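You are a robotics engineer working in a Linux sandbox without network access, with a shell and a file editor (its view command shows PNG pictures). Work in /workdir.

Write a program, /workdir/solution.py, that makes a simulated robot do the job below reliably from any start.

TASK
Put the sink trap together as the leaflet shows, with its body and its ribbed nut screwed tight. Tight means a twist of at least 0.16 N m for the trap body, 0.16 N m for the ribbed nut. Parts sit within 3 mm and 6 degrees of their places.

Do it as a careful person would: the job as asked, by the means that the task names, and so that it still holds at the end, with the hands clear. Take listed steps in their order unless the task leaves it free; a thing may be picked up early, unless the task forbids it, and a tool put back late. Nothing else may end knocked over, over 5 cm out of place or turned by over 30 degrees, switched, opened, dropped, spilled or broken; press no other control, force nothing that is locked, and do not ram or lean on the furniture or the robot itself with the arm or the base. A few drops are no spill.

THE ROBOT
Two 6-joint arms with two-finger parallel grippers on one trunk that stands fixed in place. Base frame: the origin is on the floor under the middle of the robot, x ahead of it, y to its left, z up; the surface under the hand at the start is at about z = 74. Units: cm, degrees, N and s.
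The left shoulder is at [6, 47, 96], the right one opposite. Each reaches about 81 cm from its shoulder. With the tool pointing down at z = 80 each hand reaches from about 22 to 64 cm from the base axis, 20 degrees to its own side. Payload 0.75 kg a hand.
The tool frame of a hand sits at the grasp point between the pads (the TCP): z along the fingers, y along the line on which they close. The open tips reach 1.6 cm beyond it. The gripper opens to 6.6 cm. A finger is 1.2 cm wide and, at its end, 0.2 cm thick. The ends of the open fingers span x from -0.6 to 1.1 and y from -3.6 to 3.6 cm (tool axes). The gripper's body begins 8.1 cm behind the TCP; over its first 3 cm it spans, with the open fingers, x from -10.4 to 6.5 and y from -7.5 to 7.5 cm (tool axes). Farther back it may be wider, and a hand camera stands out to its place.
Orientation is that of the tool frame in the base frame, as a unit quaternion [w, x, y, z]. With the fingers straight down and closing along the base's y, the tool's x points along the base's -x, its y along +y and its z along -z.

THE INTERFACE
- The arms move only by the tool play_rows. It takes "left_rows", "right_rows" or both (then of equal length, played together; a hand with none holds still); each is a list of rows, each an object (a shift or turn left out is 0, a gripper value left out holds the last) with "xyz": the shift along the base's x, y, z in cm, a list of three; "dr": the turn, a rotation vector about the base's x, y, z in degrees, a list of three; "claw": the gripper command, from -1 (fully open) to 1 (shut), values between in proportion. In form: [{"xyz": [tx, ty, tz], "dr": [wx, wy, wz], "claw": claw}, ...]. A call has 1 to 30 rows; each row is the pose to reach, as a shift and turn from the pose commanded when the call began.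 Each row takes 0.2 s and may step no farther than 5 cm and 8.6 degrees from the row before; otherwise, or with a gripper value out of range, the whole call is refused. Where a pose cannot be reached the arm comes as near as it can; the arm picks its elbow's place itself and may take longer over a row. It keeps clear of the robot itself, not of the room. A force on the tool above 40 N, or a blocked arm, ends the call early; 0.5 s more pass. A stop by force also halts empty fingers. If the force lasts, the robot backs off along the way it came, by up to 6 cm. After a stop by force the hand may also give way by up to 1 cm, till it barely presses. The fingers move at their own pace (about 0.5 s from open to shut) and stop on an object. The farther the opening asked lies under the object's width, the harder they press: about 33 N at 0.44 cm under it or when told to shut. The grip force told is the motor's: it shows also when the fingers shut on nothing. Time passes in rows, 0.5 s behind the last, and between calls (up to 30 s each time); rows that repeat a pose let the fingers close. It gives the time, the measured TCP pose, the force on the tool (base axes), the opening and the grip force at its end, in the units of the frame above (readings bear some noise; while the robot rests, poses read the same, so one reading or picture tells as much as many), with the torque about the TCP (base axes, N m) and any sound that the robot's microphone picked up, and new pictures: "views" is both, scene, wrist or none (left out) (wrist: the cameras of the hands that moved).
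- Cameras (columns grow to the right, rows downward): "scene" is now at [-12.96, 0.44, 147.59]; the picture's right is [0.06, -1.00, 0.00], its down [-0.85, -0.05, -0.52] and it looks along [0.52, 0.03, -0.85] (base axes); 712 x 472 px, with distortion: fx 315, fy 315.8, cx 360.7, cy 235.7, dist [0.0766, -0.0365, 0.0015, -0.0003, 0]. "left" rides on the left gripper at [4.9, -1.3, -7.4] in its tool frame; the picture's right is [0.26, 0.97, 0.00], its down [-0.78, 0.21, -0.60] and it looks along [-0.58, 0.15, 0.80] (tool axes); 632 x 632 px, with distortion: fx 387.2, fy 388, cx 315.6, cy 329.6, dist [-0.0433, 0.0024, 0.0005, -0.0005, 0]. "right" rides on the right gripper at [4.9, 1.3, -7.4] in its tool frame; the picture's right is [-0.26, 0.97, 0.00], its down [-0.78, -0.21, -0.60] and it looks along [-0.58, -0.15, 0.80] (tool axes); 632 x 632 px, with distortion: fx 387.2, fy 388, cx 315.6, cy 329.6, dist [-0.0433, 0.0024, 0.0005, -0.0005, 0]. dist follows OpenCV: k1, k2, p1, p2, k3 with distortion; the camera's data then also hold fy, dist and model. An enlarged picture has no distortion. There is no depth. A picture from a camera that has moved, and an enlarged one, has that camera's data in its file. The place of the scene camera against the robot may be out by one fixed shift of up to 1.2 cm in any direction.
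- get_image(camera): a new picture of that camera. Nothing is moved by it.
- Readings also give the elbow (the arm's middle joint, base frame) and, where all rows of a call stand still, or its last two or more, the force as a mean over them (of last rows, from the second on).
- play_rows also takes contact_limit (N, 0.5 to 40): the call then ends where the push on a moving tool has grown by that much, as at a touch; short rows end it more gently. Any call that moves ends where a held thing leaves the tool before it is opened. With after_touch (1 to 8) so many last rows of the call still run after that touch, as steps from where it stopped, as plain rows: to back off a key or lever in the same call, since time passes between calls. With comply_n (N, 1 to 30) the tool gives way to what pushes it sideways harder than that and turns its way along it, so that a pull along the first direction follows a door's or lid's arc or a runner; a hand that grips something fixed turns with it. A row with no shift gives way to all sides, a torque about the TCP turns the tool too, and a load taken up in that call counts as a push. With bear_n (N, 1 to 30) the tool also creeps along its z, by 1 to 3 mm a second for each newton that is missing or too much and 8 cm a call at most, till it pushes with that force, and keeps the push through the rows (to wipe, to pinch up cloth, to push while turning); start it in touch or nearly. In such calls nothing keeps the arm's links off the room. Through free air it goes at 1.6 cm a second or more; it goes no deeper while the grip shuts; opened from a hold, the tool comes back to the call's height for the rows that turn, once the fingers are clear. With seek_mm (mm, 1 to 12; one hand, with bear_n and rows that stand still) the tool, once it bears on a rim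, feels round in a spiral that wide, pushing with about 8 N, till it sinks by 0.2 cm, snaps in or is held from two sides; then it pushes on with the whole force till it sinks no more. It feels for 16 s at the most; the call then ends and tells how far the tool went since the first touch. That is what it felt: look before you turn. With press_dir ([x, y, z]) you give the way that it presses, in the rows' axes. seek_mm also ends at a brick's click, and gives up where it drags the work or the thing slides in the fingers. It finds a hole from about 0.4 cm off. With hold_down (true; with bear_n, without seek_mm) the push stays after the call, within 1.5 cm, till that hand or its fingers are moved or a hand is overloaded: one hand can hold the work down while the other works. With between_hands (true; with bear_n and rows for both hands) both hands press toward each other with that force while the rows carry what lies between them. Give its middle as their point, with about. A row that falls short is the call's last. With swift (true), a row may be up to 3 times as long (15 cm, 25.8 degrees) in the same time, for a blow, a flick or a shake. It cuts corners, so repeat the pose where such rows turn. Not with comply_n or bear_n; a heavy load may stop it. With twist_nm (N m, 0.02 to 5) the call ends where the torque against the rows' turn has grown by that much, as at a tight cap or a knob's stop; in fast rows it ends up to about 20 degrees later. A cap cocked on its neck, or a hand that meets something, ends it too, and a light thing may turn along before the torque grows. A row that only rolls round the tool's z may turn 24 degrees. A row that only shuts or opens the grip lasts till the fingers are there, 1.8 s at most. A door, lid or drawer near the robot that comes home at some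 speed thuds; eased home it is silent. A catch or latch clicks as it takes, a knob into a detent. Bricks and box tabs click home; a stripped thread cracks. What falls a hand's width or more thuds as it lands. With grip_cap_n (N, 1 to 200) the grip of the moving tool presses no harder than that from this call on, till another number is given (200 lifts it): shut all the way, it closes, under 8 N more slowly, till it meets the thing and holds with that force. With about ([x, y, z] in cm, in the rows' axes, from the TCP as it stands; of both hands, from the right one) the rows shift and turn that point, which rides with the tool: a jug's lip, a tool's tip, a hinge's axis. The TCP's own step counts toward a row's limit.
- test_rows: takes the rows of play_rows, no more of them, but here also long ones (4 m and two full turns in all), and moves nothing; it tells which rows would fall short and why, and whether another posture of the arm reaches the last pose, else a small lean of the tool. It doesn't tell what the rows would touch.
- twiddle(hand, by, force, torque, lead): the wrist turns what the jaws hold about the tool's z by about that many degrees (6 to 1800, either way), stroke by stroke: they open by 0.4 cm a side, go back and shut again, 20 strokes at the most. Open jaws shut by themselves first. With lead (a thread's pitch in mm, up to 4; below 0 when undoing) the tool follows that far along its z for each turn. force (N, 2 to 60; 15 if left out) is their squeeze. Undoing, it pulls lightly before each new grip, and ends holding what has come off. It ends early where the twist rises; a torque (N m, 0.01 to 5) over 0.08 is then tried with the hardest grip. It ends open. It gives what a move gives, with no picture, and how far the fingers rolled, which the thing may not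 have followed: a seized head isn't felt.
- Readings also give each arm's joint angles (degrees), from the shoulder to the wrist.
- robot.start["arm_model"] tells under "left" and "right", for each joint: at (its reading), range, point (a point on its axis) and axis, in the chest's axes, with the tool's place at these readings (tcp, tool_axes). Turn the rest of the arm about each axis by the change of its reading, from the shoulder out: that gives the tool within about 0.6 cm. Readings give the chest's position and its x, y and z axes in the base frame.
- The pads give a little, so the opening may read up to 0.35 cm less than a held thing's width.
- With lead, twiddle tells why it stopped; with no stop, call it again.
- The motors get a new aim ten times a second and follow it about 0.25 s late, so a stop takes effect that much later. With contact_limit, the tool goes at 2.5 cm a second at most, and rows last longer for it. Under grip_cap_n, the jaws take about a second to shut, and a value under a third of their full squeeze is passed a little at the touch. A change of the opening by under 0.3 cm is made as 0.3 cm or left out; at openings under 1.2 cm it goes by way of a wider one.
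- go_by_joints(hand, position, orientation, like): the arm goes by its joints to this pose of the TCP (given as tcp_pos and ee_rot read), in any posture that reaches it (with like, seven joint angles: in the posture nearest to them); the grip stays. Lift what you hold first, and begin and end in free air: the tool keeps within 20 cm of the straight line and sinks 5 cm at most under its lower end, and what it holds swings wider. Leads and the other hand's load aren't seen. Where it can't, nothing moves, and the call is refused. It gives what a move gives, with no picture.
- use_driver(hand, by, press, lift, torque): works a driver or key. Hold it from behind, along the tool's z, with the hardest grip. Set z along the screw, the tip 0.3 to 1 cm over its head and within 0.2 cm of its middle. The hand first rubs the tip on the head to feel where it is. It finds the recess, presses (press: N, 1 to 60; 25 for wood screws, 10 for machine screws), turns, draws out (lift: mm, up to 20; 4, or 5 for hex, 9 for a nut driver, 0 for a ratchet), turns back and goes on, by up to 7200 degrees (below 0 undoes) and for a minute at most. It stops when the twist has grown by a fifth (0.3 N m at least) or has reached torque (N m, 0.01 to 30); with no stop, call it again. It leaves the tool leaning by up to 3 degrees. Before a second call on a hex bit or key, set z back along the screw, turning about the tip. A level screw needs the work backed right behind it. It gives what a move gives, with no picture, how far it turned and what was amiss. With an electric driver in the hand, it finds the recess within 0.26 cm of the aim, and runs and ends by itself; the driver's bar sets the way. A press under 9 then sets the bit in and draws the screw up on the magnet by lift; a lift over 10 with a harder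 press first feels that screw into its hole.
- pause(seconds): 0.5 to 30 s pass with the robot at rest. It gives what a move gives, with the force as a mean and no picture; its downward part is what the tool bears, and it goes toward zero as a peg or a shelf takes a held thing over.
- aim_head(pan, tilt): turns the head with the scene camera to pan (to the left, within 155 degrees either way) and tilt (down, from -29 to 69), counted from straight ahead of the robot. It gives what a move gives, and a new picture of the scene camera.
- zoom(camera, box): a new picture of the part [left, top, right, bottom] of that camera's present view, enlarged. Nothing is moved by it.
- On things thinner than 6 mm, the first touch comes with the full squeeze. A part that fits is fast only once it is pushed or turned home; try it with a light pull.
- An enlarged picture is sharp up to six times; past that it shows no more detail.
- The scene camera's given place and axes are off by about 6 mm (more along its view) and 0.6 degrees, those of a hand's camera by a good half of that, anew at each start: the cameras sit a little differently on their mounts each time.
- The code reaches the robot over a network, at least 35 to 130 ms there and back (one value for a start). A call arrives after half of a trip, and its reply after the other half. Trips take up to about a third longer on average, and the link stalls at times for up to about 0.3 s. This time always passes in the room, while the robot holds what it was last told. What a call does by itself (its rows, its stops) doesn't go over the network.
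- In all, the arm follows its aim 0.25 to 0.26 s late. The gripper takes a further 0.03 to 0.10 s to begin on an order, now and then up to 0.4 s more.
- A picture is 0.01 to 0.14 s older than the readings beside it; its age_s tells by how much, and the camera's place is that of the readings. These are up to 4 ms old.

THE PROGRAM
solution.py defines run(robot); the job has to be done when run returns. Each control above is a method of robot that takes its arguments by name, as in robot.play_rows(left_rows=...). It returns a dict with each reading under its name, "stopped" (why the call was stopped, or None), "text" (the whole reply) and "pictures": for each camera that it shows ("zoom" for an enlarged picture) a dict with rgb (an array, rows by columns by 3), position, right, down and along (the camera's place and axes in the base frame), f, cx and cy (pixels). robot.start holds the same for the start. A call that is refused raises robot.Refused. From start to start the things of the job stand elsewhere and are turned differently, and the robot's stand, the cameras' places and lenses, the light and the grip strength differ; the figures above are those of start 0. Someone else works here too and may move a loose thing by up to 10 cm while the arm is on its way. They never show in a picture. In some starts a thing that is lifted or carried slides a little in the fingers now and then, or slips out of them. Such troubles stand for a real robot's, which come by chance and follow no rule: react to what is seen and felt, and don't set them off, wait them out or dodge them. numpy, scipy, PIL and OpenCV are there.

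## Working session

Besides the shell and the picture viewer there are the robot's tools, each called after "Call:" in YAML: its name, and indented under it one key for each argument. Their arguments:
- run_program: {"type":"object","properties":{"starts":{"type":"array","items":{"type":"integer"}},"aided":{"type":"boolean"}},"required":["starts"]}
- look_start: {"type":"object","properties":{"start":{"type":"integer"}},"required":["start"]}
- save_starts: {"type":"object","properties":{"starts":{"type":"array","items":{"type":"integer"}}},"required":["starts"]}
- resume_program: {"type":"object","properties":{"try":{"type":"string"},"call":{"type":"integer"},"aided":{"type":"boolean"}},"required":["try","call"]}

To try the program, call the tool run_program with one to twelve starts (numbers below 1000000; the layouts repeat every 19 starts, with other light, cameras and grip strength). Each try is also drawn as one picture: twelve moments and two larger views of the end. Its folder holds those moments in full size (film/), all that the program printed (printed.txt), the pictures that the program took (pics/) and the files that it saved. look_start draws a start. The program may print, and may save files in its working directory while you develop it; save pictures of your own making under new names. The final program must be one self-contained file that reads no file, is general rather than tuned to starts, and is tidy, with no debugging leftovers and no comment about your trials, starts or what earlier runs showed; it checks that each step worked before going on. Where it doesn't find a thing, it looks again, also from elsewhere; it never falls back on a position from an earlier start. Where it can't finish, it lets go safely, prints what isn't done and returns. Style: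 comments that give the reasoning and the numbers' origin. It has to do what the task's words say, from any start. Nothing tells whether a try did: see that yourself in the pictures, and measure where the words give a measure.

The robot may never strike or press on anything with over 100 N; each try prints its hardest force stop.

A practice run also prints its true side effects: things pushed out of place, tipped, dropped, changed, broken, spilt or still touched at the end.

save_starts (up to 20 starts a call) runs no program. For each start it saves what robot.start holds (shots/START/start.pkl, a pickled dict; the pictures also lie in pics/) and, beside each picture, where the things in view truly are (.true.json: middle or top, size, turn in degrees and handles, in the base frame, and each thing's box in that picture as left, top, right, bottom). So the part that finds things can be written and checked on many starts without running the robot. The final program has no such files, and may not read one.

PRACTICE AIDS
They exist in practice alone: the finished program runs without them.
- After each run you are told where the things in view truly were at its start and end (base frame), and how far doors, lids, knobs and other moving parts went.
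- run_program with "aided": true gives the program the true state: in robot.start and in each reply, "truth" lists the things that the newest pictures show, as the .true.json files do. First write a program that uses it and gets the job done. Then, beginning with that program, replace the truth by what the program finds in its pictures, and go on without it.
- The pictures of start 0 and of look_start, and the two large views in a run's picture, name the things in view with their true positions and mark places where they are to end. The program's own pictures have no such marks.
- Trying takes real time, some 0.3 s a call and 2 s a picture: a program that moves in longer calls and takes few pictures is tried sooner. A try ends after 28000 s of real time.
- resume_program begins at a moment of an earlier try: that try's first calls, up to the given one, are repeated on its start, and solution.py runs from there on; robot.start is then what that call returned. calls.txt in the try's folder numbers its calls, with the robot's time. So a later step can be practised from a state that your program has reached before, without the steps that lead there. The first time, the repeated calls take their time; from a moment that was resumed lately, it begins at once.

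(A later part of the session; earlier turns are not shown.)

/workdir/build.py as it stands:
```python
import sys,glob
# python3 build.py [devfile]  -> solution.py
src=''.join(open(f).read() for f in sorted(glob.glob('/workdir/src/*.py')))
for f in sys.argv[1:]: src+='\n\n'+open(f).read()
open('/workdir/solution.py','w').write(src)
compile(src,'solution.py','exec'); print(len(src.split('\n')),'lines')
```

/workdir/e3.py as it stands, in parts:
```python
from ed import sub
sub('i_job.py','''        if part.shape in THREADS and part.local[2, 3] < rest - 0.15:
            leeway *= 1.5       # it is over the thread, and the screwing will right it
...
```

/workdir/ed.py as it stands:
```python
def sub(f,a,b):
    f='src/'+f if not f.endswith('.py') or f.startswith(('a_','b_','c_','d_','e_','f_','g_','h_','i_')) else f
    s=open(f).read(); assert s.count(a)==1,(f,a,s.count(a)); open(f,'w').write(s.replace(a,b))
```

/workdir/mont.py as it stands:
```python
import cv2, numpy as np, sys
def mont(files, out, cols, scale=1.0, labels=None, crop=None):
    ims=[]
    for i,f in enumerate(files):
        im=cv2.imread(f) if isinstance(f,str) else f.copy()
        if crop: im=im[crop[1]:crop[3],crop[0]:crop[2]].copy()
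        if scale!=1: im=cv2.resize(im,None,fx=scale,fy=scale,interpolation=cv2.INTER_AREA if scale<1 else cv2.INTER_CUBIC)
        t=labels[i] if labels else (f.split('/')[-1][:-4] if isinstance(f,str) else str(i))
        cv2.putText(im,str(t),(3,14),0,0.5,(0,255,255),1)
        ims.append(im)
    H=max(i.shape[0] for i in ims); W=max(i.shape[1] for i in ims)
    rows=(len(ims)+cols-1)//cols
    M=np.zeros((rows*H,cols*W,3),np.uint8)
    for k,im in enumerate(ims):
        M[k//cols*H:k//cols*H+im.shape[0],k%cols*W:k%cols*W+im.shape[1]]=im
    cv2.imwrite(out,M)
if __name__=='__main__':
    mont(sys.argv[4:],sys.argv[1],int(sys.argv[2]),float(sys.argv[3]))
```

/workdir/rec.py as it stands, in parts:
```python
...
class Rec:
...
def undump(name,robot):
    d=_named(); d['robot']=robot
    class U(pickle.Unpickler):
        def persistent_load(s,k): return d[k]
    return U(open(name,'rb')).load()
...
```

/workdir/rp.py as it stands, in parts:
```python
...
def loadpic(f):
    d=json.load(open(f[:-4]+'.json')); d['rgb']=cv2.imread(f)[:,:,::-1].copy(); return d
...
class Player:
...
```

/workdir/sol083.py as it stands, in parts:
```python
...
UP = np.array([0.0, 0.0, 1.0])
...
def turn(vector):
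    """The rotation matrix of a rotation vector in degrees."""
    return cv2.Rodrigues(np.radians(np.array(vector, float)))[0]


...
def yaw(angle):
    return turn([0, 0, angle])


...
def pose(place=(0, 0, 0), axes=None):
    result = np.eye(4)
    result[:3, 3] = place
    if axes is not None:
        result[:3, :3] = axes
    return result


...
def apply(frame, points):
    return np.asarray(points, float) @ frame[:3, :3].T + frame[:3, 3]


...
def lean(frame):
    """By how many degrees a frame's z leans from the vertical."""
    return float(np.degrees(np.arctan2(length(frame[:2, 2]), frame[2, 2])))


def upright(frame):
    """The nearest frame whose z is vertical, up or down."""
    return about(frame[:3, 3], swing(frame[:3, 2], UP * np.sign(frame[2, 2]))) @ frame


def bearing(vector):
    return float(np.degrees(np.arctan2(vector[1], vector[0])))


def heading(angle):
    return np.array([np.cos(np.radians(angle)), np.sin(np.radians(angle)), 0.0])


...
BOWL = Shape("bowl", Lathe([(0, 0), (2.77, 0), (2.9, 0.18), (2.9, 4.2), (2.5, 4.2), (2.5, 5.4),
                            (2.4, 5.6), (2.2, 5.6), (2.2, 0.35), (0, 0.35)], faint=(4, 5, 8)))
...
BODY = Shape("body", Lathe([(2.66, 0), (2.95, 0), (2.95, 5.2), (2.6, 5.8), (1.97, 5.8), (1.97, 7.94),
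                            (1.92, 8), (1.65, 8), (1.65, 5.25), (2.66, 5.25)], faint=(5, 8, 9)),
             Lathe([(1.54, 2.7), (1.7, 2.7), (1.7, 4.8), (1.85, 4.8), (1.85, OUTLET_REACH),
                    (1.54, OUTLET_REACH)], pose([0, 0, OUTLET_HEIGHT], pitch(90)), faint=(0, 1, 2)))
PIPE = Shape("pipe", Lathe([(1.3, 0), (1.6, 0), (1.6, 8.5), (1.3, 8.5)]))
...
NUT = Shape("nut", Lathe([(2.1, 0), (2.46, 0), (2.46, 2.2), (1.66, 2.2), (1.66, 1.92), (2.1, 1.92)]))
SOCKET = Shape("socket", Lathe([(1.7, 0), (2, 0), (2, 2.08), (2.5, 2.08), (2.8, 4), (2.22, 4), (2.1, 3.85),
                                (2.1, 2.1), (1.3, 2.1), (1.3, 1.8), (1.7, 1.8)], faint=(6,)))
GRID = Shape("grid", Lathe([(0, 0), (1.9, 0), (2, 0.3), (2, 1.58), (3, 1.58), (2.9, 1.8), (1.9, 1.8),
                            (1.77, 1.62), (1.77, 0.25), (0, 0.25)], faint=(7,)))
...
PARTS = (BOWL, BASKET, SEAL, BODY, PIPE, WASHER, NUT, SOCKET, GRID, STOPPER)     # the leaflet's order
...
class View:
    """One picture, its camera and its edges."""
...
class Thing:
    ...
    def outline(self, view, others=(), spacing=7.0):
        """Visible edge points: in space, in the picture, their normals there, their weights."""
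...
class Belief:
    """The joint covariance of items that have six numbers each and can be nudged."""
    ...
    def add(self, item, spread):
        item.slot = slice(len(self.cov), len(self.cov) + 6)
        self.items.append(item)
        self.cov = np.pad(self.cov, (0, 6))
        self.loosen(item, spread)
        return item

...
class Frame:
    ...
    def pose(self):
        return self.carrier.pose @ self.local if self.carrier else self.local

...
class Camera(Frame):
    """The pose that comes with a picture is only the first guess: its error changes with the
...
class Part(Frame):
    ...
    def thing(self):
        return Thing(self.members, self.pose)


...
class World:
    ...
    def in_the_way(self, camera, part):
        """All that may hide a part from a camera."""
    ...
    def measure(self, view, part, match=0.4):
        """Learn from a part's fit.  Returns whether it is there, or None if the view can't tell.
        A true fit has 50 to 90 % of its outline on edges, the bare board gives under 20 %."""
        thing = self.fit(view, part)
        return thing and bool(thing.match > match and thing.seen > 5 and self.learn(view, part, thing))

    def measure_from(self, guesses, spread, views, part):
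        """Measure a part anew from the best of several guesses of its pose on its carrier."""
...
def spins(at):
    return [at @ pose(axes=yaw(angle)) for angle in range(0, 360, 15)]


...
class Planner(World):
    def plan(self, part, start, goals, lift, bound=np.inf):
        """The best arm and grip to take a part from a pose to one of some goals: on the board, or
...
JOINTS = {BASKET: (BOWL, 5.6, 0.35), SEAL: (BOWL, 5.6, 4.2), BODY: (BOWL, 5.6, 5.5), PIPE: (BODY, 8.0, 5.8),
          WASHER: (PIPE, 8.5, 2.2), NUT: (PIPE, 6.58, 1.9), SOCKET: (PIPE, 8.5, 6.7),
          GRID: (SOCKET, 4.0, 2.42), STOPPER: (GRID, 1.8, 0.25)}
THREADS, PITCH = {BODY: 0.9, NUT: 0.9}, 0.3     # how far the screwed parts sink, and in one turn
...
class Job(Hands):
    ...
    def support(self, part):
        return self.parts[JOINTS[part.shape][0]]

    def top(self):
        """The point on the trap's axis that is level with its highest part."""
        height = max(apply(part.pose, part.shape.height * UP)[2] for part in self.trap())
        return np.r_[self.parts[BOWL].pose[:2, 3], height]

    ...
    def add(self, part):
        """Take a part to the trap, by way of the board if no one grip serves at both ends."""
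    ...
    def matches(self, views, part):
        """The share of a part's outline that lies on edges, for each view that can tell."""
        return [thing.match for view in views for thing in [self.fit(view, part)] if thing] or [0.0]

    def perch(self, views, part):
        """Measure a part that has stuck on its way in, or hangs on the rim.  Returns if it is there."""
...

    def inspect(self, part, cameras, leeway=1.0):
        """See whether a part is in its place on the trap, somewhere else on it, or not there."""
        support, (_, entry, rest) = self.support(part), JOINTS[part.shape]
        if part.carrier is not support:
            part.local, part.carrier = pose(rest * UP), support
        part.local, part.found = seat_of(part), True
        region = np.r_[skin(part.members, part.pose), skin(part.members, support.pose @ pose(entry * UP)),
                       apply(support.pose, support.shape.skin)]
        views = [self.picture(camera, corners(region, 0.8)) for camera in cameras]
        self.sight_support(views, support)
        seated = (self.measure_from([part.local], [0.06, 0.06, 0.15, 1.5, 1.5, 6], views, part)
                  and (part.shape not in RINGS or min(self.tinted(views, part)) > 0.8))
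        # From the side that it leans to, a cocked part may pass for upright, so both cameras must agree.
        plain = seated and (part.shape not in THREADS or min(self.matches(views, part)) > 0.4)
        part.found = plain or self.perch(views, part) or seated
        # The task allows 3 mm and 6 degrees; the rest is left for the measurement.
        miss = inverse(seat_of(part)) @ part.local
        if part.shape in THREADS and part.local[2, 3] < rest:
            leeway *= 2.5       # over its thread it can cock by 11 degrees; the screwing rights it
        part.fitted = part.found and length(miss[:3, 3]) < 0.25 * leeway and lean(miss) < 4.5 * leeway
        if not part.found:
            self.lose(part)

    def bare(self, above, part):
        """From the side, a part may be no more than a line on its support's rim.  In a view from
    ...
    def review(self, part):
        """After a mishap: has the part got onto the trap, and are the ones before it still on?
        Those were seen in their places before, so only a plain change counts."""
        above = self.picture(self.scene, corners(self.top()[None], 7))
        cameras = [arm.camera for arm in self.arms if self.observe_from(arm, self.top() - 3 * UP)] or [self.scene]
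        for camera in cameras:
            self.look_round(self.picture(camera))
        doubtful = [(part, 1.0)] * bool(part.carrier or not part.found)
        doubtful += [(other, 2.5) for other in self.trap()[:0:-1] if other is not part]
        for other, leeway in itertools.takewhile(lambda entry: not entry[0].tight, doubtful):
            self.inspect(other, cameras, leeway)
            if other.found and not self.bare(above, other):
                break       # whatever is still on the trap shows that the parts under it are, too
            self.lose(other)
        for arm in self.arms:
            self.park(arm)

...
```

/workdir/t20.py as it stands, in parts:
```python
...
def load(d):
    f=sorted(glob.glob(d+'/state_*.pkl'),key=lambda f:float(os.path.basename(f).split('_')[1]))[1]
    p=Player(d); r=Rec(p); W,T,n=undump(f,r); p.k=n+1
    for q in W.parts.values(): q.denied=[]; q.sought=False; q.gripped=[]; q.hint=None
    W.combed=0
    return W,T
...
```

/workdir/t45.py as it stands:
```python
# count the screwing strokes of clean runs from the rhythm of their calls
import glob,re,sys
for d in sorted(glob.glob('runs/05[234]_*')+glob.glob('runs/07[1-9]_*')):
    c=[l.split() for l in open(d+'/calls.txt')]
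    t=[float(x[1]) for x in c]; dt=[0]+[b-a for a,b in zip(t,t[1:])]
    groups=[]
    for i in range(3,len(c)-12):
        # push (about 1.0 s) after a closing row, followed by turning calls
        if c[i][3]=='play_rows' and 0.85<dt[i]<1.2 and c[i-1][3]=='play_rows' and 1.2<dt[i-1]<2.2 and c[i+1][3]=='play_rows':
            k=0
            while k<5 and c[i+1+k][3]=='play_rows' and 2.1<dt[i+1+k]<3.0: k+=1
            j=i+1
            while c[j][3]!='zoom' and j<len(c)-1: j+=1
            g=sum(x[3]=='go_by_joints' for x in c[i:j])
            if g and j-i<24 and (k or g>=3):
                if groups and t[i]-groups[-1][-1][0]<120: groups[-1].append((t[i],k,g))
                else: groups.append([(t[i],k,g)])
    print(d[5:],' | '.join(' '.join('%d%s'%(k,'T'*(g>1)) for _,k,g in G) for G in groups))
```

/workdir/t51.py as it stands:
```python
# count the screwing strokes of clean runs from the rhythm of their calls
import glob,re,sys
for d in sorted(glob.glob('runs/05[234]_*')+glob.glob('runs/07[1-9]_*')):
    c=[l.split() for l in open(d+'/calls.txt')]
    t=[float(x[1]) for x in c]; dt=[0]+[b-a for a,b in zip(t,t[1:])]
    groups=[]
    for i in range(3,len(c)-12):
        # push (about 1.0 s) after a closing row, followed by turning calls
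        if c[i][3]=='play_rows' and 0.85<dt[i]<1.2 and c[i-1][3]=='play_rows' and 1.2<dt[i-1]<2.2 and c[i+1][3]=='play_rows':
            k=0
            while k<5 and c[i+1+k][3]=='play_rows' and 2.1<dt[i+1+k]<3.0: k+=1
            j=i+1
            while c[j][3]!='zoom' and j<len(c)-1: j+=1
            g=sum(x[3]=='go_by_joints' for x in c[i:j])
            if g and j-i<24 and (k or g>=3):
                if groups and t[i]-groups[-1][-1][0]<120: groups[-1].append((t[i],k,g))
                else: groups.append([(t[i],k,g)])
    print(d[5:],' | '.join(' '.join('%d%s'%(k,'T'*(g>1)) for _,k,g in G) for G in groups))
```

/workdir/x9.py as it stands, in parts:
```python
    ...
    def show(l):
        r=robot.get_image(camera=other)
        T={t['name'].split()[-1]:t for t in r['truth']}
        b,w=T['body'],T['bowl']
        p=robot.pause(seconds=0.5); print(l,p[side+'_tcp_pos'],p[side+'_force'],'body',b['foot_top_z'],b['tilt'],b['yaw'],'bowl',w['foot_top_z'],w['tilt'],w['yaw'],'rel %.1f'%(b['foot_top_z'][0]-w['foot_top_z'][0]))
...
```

View /workdir/v/m.png

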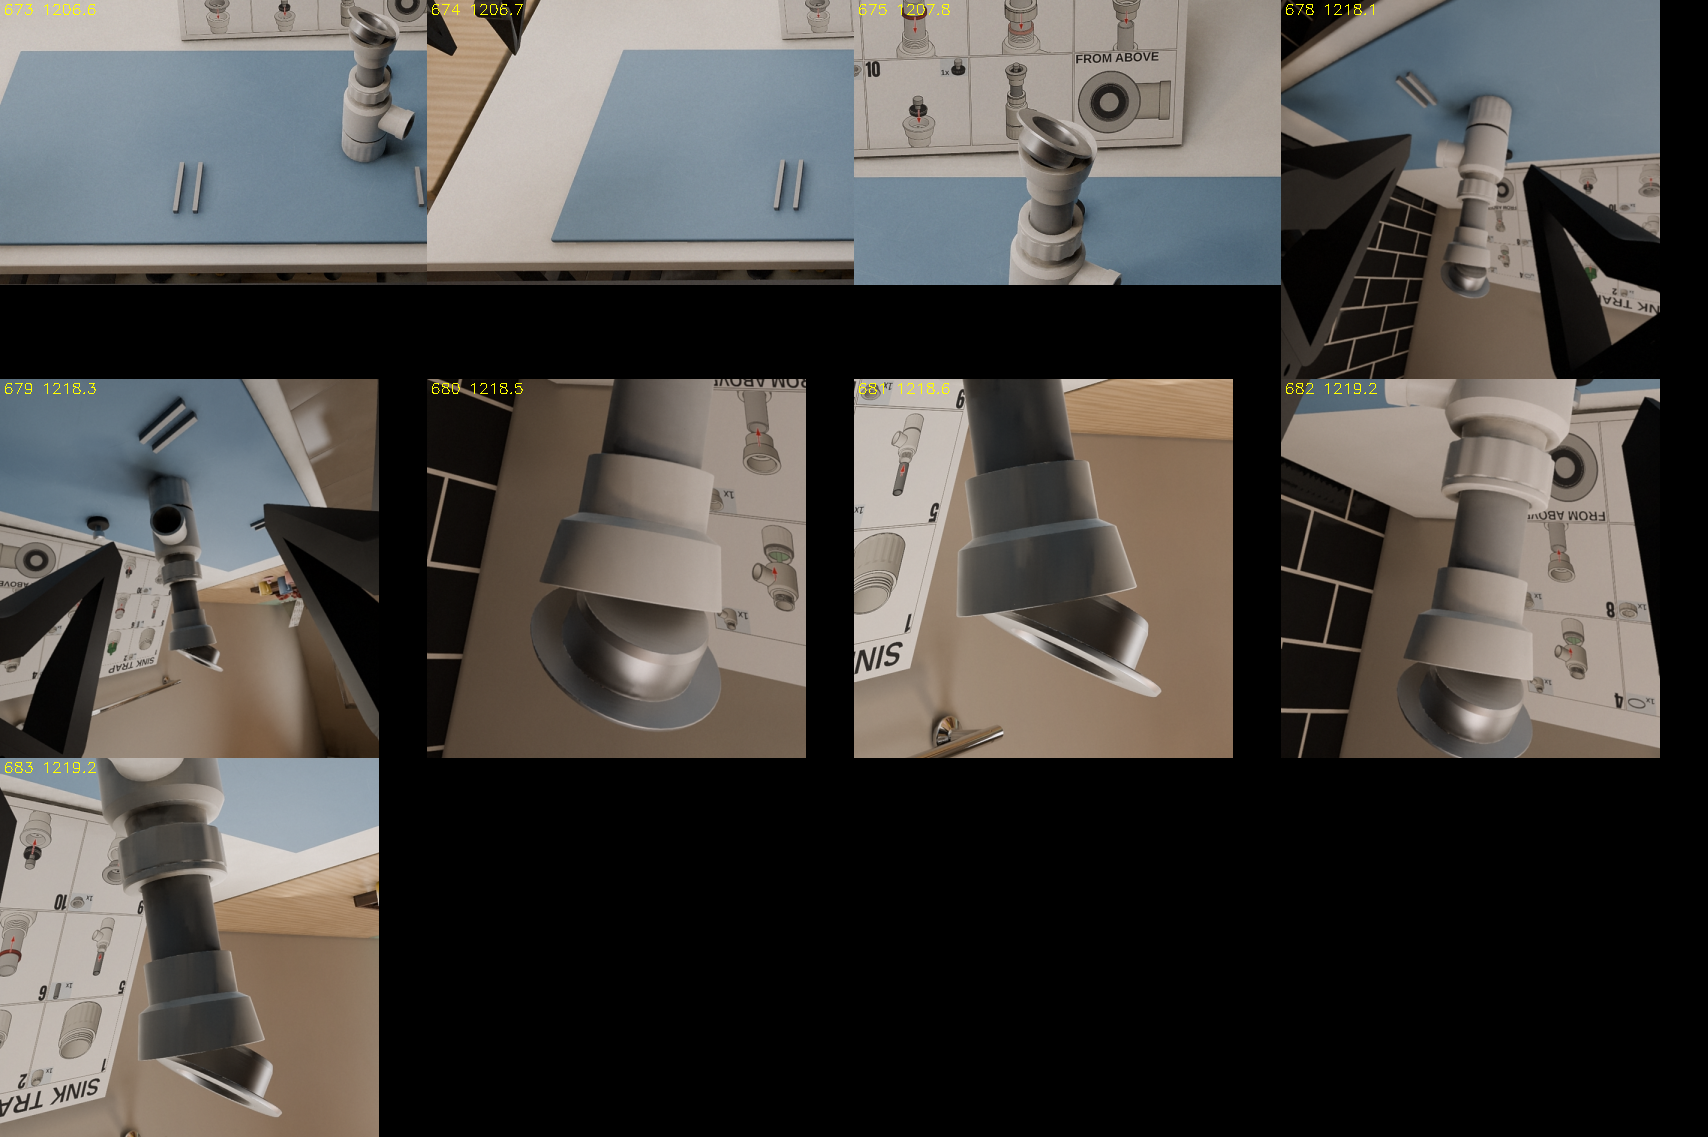

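```bash
cd /workdir; sed "s#glob.glob('runs/05\[234\]_\*')+glob.glob('runs/07\[1-9\]_\*')#glob.glob('runs/083_*')#" t45.py > t51.py; python3 t51.py; cat > t52.py <<'E'
import glob,json,sys
from rp import loadpic
from mont import mont
exec(''.join(open(f).read() for f in sorted(glob.glob('/workdir/src/*.py'))))
np.set_printoptions(precision=2,suppress=True)
d='runs/083_start156/pics/'
print(json.load(open(d+'734_zoom.json')))
E
python3 t52.py; sed -n 1,60p src/c_vision.py; cat src/d_belief.py; grep -n "^GRID\|^SOCKET" -A3 src/b_shapes.py; sed -n 148,200p src/h_hands.py
```

```text
083_start148 5 5 5 5 0T | 4 5 5 4T
083_start149 5 5 5 4T | 5 5 5 3T
083_start150 5 5 5 4T | 5 5 5 3T
083_start151 5 5 5 4T | 5 5 5 3T
083_start152 5 5 5 4T | 5 5 5 3T
083_start153 5 5 5 4T | 5 5 5 3T
083_start154 5 5 5 3 0T | 5 5 5 3T
083_start155 5 5 5 4T | 5 5 5 3T
083_start156 5 5 4 5T | 5 5 5 3T
083_start157 5 5 5 4T | 5 5 5 3T
083_start158 5 5 5 4T | 5 5 5 3T
083_start159 5 5 5 4T | 5 5 5 4T
{'position': [17.63, 8.1, 94.87], 'right': [0.5134, 0.8505, -0.1142], 'down': [0.2488, -0.0201, 0.9684], 'along': [0.8212, -0.5256, -0.222], 'f': 1486.6, 'cx': 364.7, 'cy': -59.0, 'age_s': 0.126}


# ------------------------------------------------------------------------------------------
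# Seeing: the outlines of known shapes are fitted to the edges of pictures.
# ------------------------------------------------------------------------------------------
MARGIN = 80     # the farthest that an outline is slid, in pixels of a shrunk picture


class View:
    """One picture, its camera and its edges."""

    def __init__(self, picture):
        self.rgb = np.ascontiguousarray(picture["rgb"])
        self.height, self.width = self.rgb.shape[:2]
        axes = np.array([picture["right"], picture["down"], picture["along"]], float).T
        self.pose = pose(picture["position"], Rotation.from_matrix(axes).as_matrix())
        self.focal = np.array([picture["f"], picture.get("fy") or picture["f"]], float)
        self.centre = np.array([picture["cx"], picture["cy"]], float)
        self.dist = np.array(picture.get("dist", np.zeros(5)), float)
        self._edges, self._layers, self._open = {}, {}, np.ones((self.height, self.width), np.uint8)

    @property
    def place(self):
        return self.pose[:3, 3]

    def project(self, points):
        local = (np.atleast_2d(points) - self.place) @ self.pose[:3, :3]
        x, y = (local[:, :2] / np.maximum(local[:, 2:], 0.3)).T
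        k1, k2, p1, p2, k3 = self.dist
        r2 = np.minimum(x * x + y * y, 2.5)     # the lens model folds back far outside the picture
        radial = 1 + r2 * (k1 + r2 * (k2 + r2 * k3))
        bent = np.stack([x * radial + 2 * p1 * x * y + p2 * (r2 + 2 * x * x),
                         y * radial + p1 * (r2 + 2 * y * y) + 2 * p2 * x * y], 1)
        return bent * self.focal + self.centre

    def rays(self, pixels):
        flat = (np.atleast_2d(pixels) - self.centre) / self.focal
        flat = cv2.undistortPoints(flat.reshape(-1, 1, 2), np.eye(3), self.dist).reshape(-1, 2)
        return np.c_[flat, np.ones(len(flat))] @ self.pose[:3, :3].T

    def on_level(self, pixels, level):
        rays = self.rays(pixels)
        return self.place + rays * ((level - self.place[2]) / rays[:, 2:])

    def scale(self, point):
        """Pixels per cm at a point."""
        return self.focal[0] / max((point - self.place) @ self.pose[:3, 2], 1.0)

    def shows(self, pixels, margin=3):
        return np.all((pixels > margin) & (pixels < np.array([self.width, self.height]) - 1 - margin), 1)

    def off_middle(self, point):
        """How far from the picture's middle a point shows; 1 is the picture's rim."""
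        return np.abs(2 * self.project(point)[0] / [self.width, self.height] - 1).max()

    def edges(self, shrink=1):
        """The colour gradient's tensor (xx, xy, yy), in units of the picture's own grain."""
        if shrink not in self._edges:
            # The logarithm makes an edge in the shade count like one in the light.
            image = np.log(self.rgb.astype(np.float32) + 30)


# ------------------------------------------------------------------------------------------
# Knowing: one Kalman filter holds the errors of the arms and cameras and the parts' poses.
# ------------------------------------------------------------------------------------------
class Belief:
    """The joint covariance of items that have six numbers each and can be nudged."""

    def __init__(self):
        self.items = []
        self.cov = np.zeros((0, 0))

    def add(self, item, spread):
        item.slot = slice(len(self.cov), len(self.cov) + 6)
        self.items.append(item)
        self.cov = np.pad(self.cov, (0, 6))
        self.loosen(item, spread)
        return item

    def loosen(self, item, spread, hinge=None):
        """Add doubt; that of a frame's turn is about the hinge, a point in its carrier's frame."""
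        root = np.diag(spread * np.ones(6))
        if hinge is not None:
            root[:3, 3:] = np.radians(np.cross(root[3:, 3:], apply(item.local, item.pivot) - hinge)).T
        self.cov[item.slot, item.slot] += root @ root.T

    def forget(self, item, spread, hinge=None):
        self.cov[item.slot] = self.cov[:, item.slot] = 0
        self.loosen(item, spread, hinge)

    def nudge(self, change):
        for item in self.items:
            item.nudge(change[item.slot])

    def copy(self):
        return self.cov.copy(), [dict(vars(item)) for item in self.items]

    def revert(self, copy):
        self.cov = copy[0].copy()
        for item, state in zip(self.items, copy[1]):
            vars(item).update(state)


class Angles:
    """One number for each joint of an arm."""

    def __init__(self, value=0.0):
        self.value = np.full(6, value)

    def nudge(self, change):
        self.value = self.value + change


class Frame:
    """A pose in the base frame or, with a carrier, in that arm's tool frame.  Its six numbers
    are a shift along these axes and a turn about the pivot."""

    def __init__(self, local, pivot=(0, 0, 0), carrier=None):
        self.local, self.pivot, self.carrier = local, pivot, carrier

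    @property
    def pose(self):
        return self.carrier.pose @ self.local if self.carrier else self.local

    def nudge(self, change):
        self.local = about(apply(self.local, self.pivot), change[3:], change[:3]) @ self.local

    def slope(self, point, size):
        """How a point that rides on this frame shifts and turns with each number of the belief."""
        result = self.carrier.slope(point, size) if self.carrier else np.zeros((6, size))
        axes = self.carrier.pose[:3, :3] if self.carrier else np.eye(3)
        lever = point - apply(self.pose, self.pivot)
        result[:, self.slot] = np.block([[axes, np.radians(np.cross(axes.T, lever)).T],
                                         [np.zeros((3, 3)), axes]])
        return result


class Camera(Frame):
    """The pose that comes with a picture is only the first guess: its error changes with the
    wrist's roll, while the joint angles and a learnt mount give the pose to 0.2 mm."""

    def __init__(self, name, picture, carrier=None):
        self.name, self.wide = name, View(picture)
        super().__init__(inverse(carrier.pose) @ self.wide.pose if carrier else self.wide.pose, carrier=carrier)


class Part(Frame):
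    def __init__(self, shape, members=None, carrier=None):
        super().__init__(np.eye(4), shape.middle, carrier)
        self.shape, self.members = shape, members or [(shape, np.eye(4))]
        self.found = False          # whether its pose is known at all
        self.finder = None          # the camera that found it
        self.hint = None            # where a fit was too poor to go by, but worth a close look
        self.denied = []            # places at which a close look didn't bear it out
        self.gripped = []           # the tool's axes in the tries to take it
        self.sought = False         # whether the hands' cameras have searched for it in vain
        self.shifted = False        # whether it has been moved out of the way
        self.fitted = False         # whether it is in its place in the trap
        self.wound = 0.0            # how far down its thread it has been turned
        self.tight = 0.0            # the twist with which it is screwed down

    def thing(self):
        return Thing(self.members, self.pose)
159:SOCKET = Shape("socket", Lathe([(1.7, 0), (2, 0), (2, 2.08), (2.5, 2.08), (2.8, 4), (2.22, 4), (2.1, 3.85),
160-                                (2.1, 2.1), (1.3, 2.1), (1.3, 1.8), (1.7, 1.8)], faint=(6,)))
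161:GRID = Shape("grid", Lathe([(0, 0), (1.9, 0), (2, 0.3), (2, 1.58), (3, 1.58), (2.9, 1.8), (1.9, 1.8),
162-                            (1.77, 1.62), (1.77, 0.25), (0, 0.25)], faint=(7,)))
163-STOPPER = Shape("stopper", Lathe([(0, 0), (1.55, 0), (1.7, 0.8), (1.6, 1), (0.45, 1), (0.45, 1.9),
164-                                  (0.9, 2.18), (0.9, 3.1), (0.6, 3.3), (0, 3.3)], faint=(2, 4)))
    def overlook(self, point, attempt):
        """A hand camera's view of a point from 29 cm, in each attempt from another side.  The fingers
        stay 11 cm or more over the board, higher than any part that isn't known to be there."""
        arm = self.arms[np.argmin(self.reaches(point))]
        self.park(arm.other)
        room, ray = Room(self, arm), arm.camera.local[:3, :3] @ unit([0, -0.3, 1])      # above the fingers
        for slant, side in itertools.product((0, 10, 20, -10), np.roll((0, -35, 35), attempt)):
            axes = yaw(bearing(point - arm.shoulder) + side) @ pitch(-slant) @ DOWN
            tool = pose(point - axes @ (ray * 29 + arm.camera.local[:3, 3]), axes)
            if arm.freedom(arm.solve(tool)) > 3 and room.clearance(arm.solve(tool), arm.width) > 2.5:
                self.go(arm, tool)
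                return self.picture(arm.camera)
        return None

    def deny(self, part):
        part.denied.append(part.thing().middle)
        part.found, part.carrier = False, None

    def comb(self):
        """Search for what is missing with the hands' cameras, over the board and the table round
        it, beginning where it is suspected or was last seen."""
        (x, y), sought = self.board.mean(0), self.missing()
        spots = [np.array([x + dx, y + dy, BOARD]) for dx in (-8, 13) for dy in range(-40, 41, 16)]
        spots.sort(key=lambda spot: min(length(spot - part.pose[:3, 3]) for part in sought))
        for spot in [part.hint for part in sought if part.hint is not None] + spots:
            if view := self.missing() and self.overlook(spot, self.combed):
                for other in self.look_round(view):
                    other.found = other.fitted
                missing = self.missing()
                self.search([view], missing, margin=12)
                # A drawing on the leaflet can pass for a part, but not from two sides.
                for part in missing:
                    view = part.found and self.overlook(part.thing().middle, self.combed + 1)
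                    if view and self.measure(view, part, match=0.35) is False:
                        self.deny(part)
        for arm in self.arms:
            self.park(arm)
        for part in sought:
            part.sought = not part.found
        self.combed += 1

    def pick(self, part, plan):
        """Look from a little way back and from just above, sink round the part, shut and lift."""
        arm, shape = plan.arm, part.shape
        part.gripped.append((part.pose @ plan.grip)[:3, :3])
        arm.open_to(opening(shape))
        for back, over, spare in ((5, 2.5, 1.2), (0, 1.3, 0.2)):
            tool = part.pose @ plan.grip @ pose([0, 0, -back])
            points, room = apply(part.pose, shape.skin), Room(self, arm)
            least = max(points[:, 2].max() + over - apply(tool, PINCH)[2], 0)
            hovers = [pose((least + more) * UP) @ tool for more in range(12)]
            self.go(arm, next((at for at in hovers if room.clearance(arm.solve(at), arm.width) > spare), hovers[0]),
                    sinking=True)
```

```bash
cd /workdir; cat > t52.py <<'E'
import glob,json,sys,time
from rp import loadpic
from mont import mont
exec(''.join(open(f).read() for f in sorted(glob.glob('/workdir/src/*.py'))))
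np.set_printoptions(precision=2,suppress=True)
d='runs/083_start156/pics/'
W=Job.__new__(Job); W.belief=Belief(); W.arms=[]
W.parts={s:W.belief.add(Part(s),0.0) for s in PARTS}
W.parts[BOWL].local=pose([41.3,-5.9,74.8]); W.parts[BOWL].found=W.parts[BOWL].fitted=True
for s in (BODY,PIPE,NUT,SOCKET):
    p=W.parts[s]; p.carrier=W.support(p); p.local=pose((JOINTS[s][2]-THREADS.get(s,0))*UP,yaw(-121*(s is BODY))); p.found=p.fitted=True
so,g=W.parts[SOCKET],W.parts[GRID]
def mk(f):
    pic=loadpic(d+f); v=View(pic); c=W.belief.add(Camera('x',pic),[.7,.7,.7,2,2,2]); v.camera=c; return v
wide=[mk('736_zoom.png'),mk('737_zoom.png')]; views=[mk('734_zoom.png'),mk('735_zoom.png')]; above=mk('729_zoom.png'); W.scene=above.camera
for w,v in zip(wide,views):
    v.camera=w.camera
    for s in (SOCKET,NUT,PIPE,SOCKET): print(s.name,W.measure(w,W.parts[s]),end=' ')
    print(W.measure(v,so))
print('above',W.measure(above,W.parts[NUT]),W.measure(above,so))
g.carrier,g.local,g.found=so,pose(2.42*UP),True
om=W.measure_from
def spy(gs,sp,vs,p):
    r=om(gs,sp,vs,p); print('  guess',apply(gs[0],GRID.middle),'%.0f'%lean(gs[0]),r,np.array(W.matches(vs,p)),apply(p.local,GRID.middle),'%.0f'%lean(p.local)); return r
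W.measure_from=spy
print('seated',W.measure_from([g.local],[0.06,0.06,0.15,1.5,1.5,6],views,g))
t=time.time(); print('perch',W.perch(views,g),time.time()-t,apply(g.pose,GRID.middle),lean(g.pose),bearing(g.pose[:3,2]))
print('bare',W.bare(above,g))
fs=[]
for i,v in enumerate(views+[above]):
    v.pose=v.camera.pose; im=cv2.cvtColor(v.rgb,cv2.COLOR_RGB2BGR)
    for p in (so,g):
        for u,w in p.thing().outline(v,W.in_the_way(v.camera,p))[1]: cv2.circle(im,(int(u*8),int(w*8)),10,(0,0,255) if p is g else (0,255,0),-1,16,3)
    fs.append('/tmp/p%d.png'%i); cv2.imwrite(fs[-1],im)
mont(fs,'v/m.png',3,0.8)
E
python3 t52.py
```

```text
socket True nut True pipe True socket True True
socket True nut True pipe True socket True True
above True True
  guess [0.   0.   3.32] 0 True [0.53 0.51] [0.   0.   3.11] 0
seated True
  guess [-0.05  0.09  4.3 ] 14 False [0.23 0.3 ] [-0.05  0.09  4.3 ] 14
  guess [0.4  0.69 4.3 ] 42 True [0.65 0.7 ] [-0.31 -0.77  4.94] 35
  guess [0.4  0.69 4.9 ] 42 True [0.65 0.7 ] [-0.31 -0.77  4.94] 35
  guess [0.  0.4 4.3] 26 True [0.65 0.7 ] [-0.29 -0.77  4.93] 35
  guess [0.2  0.35 4.9 ] 26 True [0.65 0.7 ] [-0.31 -0.78  4.94] 35
  guess [0.2  0.35 4.3 ] 26 True [0.65 0.7 ] [-0.31 -0.78  4.94] 35
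perch True 2.246795654296875 [40.79 -5.25 96.83] 34.53338617846667 -53.84144608119728
bare False
```

View /workdir/v/m.png

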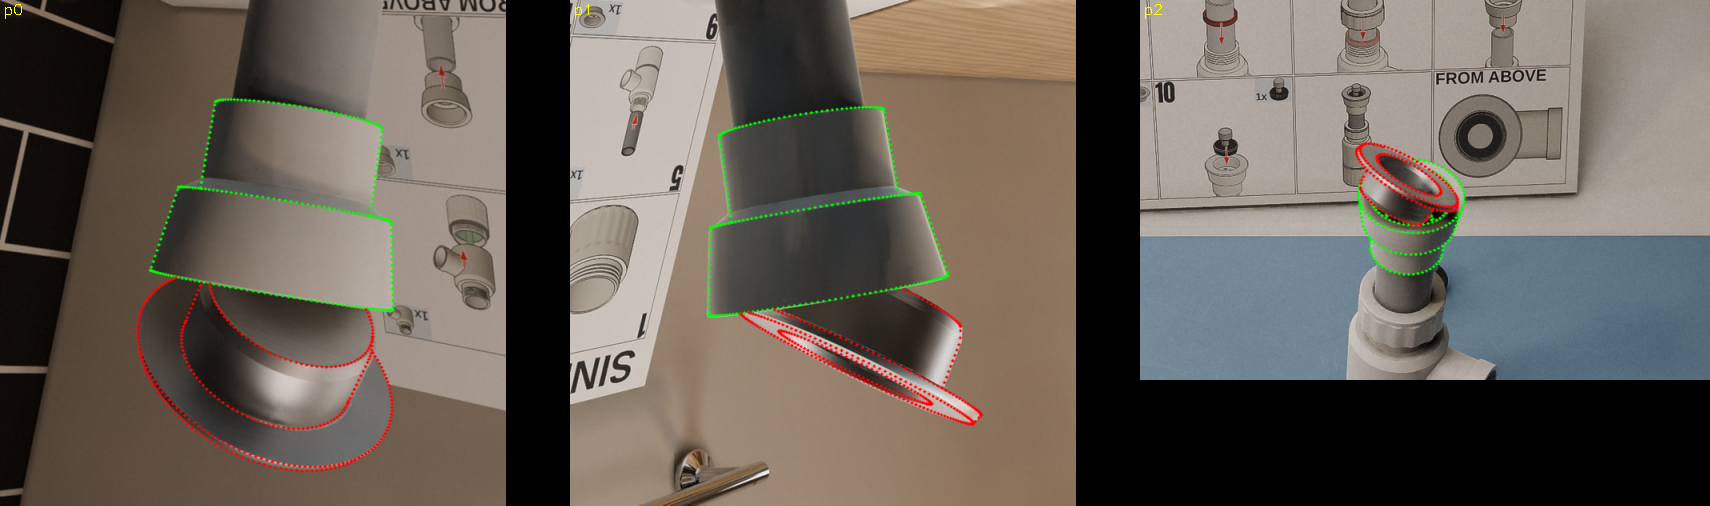

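```bash
cd /workdir; cp -r src src_bak_083; python3 - <<'E'
from ed import sub
sub('i_job.py','''    def inspect(self, part, cameras, leeway=1.0):
        """See whether a part is in its place on the trap, somewhere else on it, or not there."""
''','''    def inspect(self, part, cameras, leeway=1.0, above=None):
        """See whether a part is in its place on the trap, somewhere else on it, or not there.
        If a view from above shows its place empty, it is sought on the rim whatever the sides show."""
''')
sub('i_job.py','''        plain = seated and (part.shape not in THREADS or min(self.matches(views, part)) > 0.4)
''','''        plain = (seated and (part.shape not in THREADS or min(self.matches(views, part)) > 0.4)
                 and not (above and self.bare(above, part)))
''')
sub('i_job.py','''            self.inspect(other, cameras, leeway)
''','''            self.inspect(other, cameras, leeway, above)
''')
s=open('t52.py').read()
a=s.index("om=W.measure_from"); b=s.index("fs=[]")
s=s[:a]+"""
W.picture=lambda camera,points=None: next(v for v in views if v.camera is camera)
g.carrier,g.found=None,False
W.inspect(g,[v.camera for v in views],1.0,above)
print(g.found,g.fitted,apply(g.pose,GRID.middle),lean(g.pose),'bare',W.bare(above,g))
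"""
open('t53.py','w').write(s)
E
python3 t53.py | tail -1
cat > t54.py <<'E'
import pickle,glob,os,re,sys,tempfile,time
from rp import Player,End
exec(''.join(open(f).read() for f in sorted(glob.glob('/workdir/src/*.py')))+open('rec.py').read())
LOG=lambda *a:None; dump=lambda *a:None; LAST=NUT
n=0
for d in sorted(glob.glob('/workdir/runs/055_start2*'))[::2]:
    fs=sorted(glob.glob(d+'/insp_*_grid.pkl'))
    if not fs: continue
    os.chdir(tempfile.mkdtemp()); p=Player(d); r=Rec(p); W,g,cams,k=undump(fs[0],r)
    for q in W.parts.values():
        for kk,v in vars(Part(q.shape)).items(): vars(q).setdefault(kk,v)
    so=W.parts[SOCKET]; g.gripped=[]; out=[]
    for a in W.arms: a.parked=True
    for ang in (0,120,240):
        g.carrier,g.found,g.fitted=so,True,False
        g.local=pose(np.r_[0,0,4.94]-0.83*heading(ang),turn(35*heading(ang+90)))@pose(-GRID.middle)
        goals=spins(upright(so.pose)@pose(2.42*UP)); pl=W.plan(g,g.pose,goals,W.top()[2]+2-goals[0][2,3])
        out.append('%s %.1f'%(pl.arm and pl.arm.side,pl.cost))
    print(d[-3:],so.pose[:2,3],out)
E
timeout 60 python3 t54.py; python3 build.py; diff sol083.py solution.py; awk 'length>120' solution.py | wc -l
```

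```text
True False [40.79 -5.23 96.84] 34.59669794775831 bare False
204 [25.29 -4.92] ['right 0.7', 'right 0.4', 'left 0.8']
2287 lines
2056,2057c2056,2058
<     def inspect(self, part, cameras, leeway=1.0):
<         """See whether a part is in its place on the trap, somewhere else on it, or not there."""
---
>     def inspect(self, part, cameras, leeway=1.0, above=None):
>         """See whether a part is in its place on the trap, somewhere else on it, or not there.
>         If a view from above shows its place empty, it is sought on the rim whatever the sides show."""
2069c2070,2071
<         plain = seated and (part.shape not in THREADS or min(self.matches(views, part)) > 0.4)
---
>         plain = (seated and (part.shape not in THREADS or min(self.matches(views, part)) > 0.4)
>                  and not (above and self.bare(above, part)))
2101c2103
<             self.inspect(other, cameras, leeway)
---
>             self.inspect(other, cameras, leeway, above)
0
```

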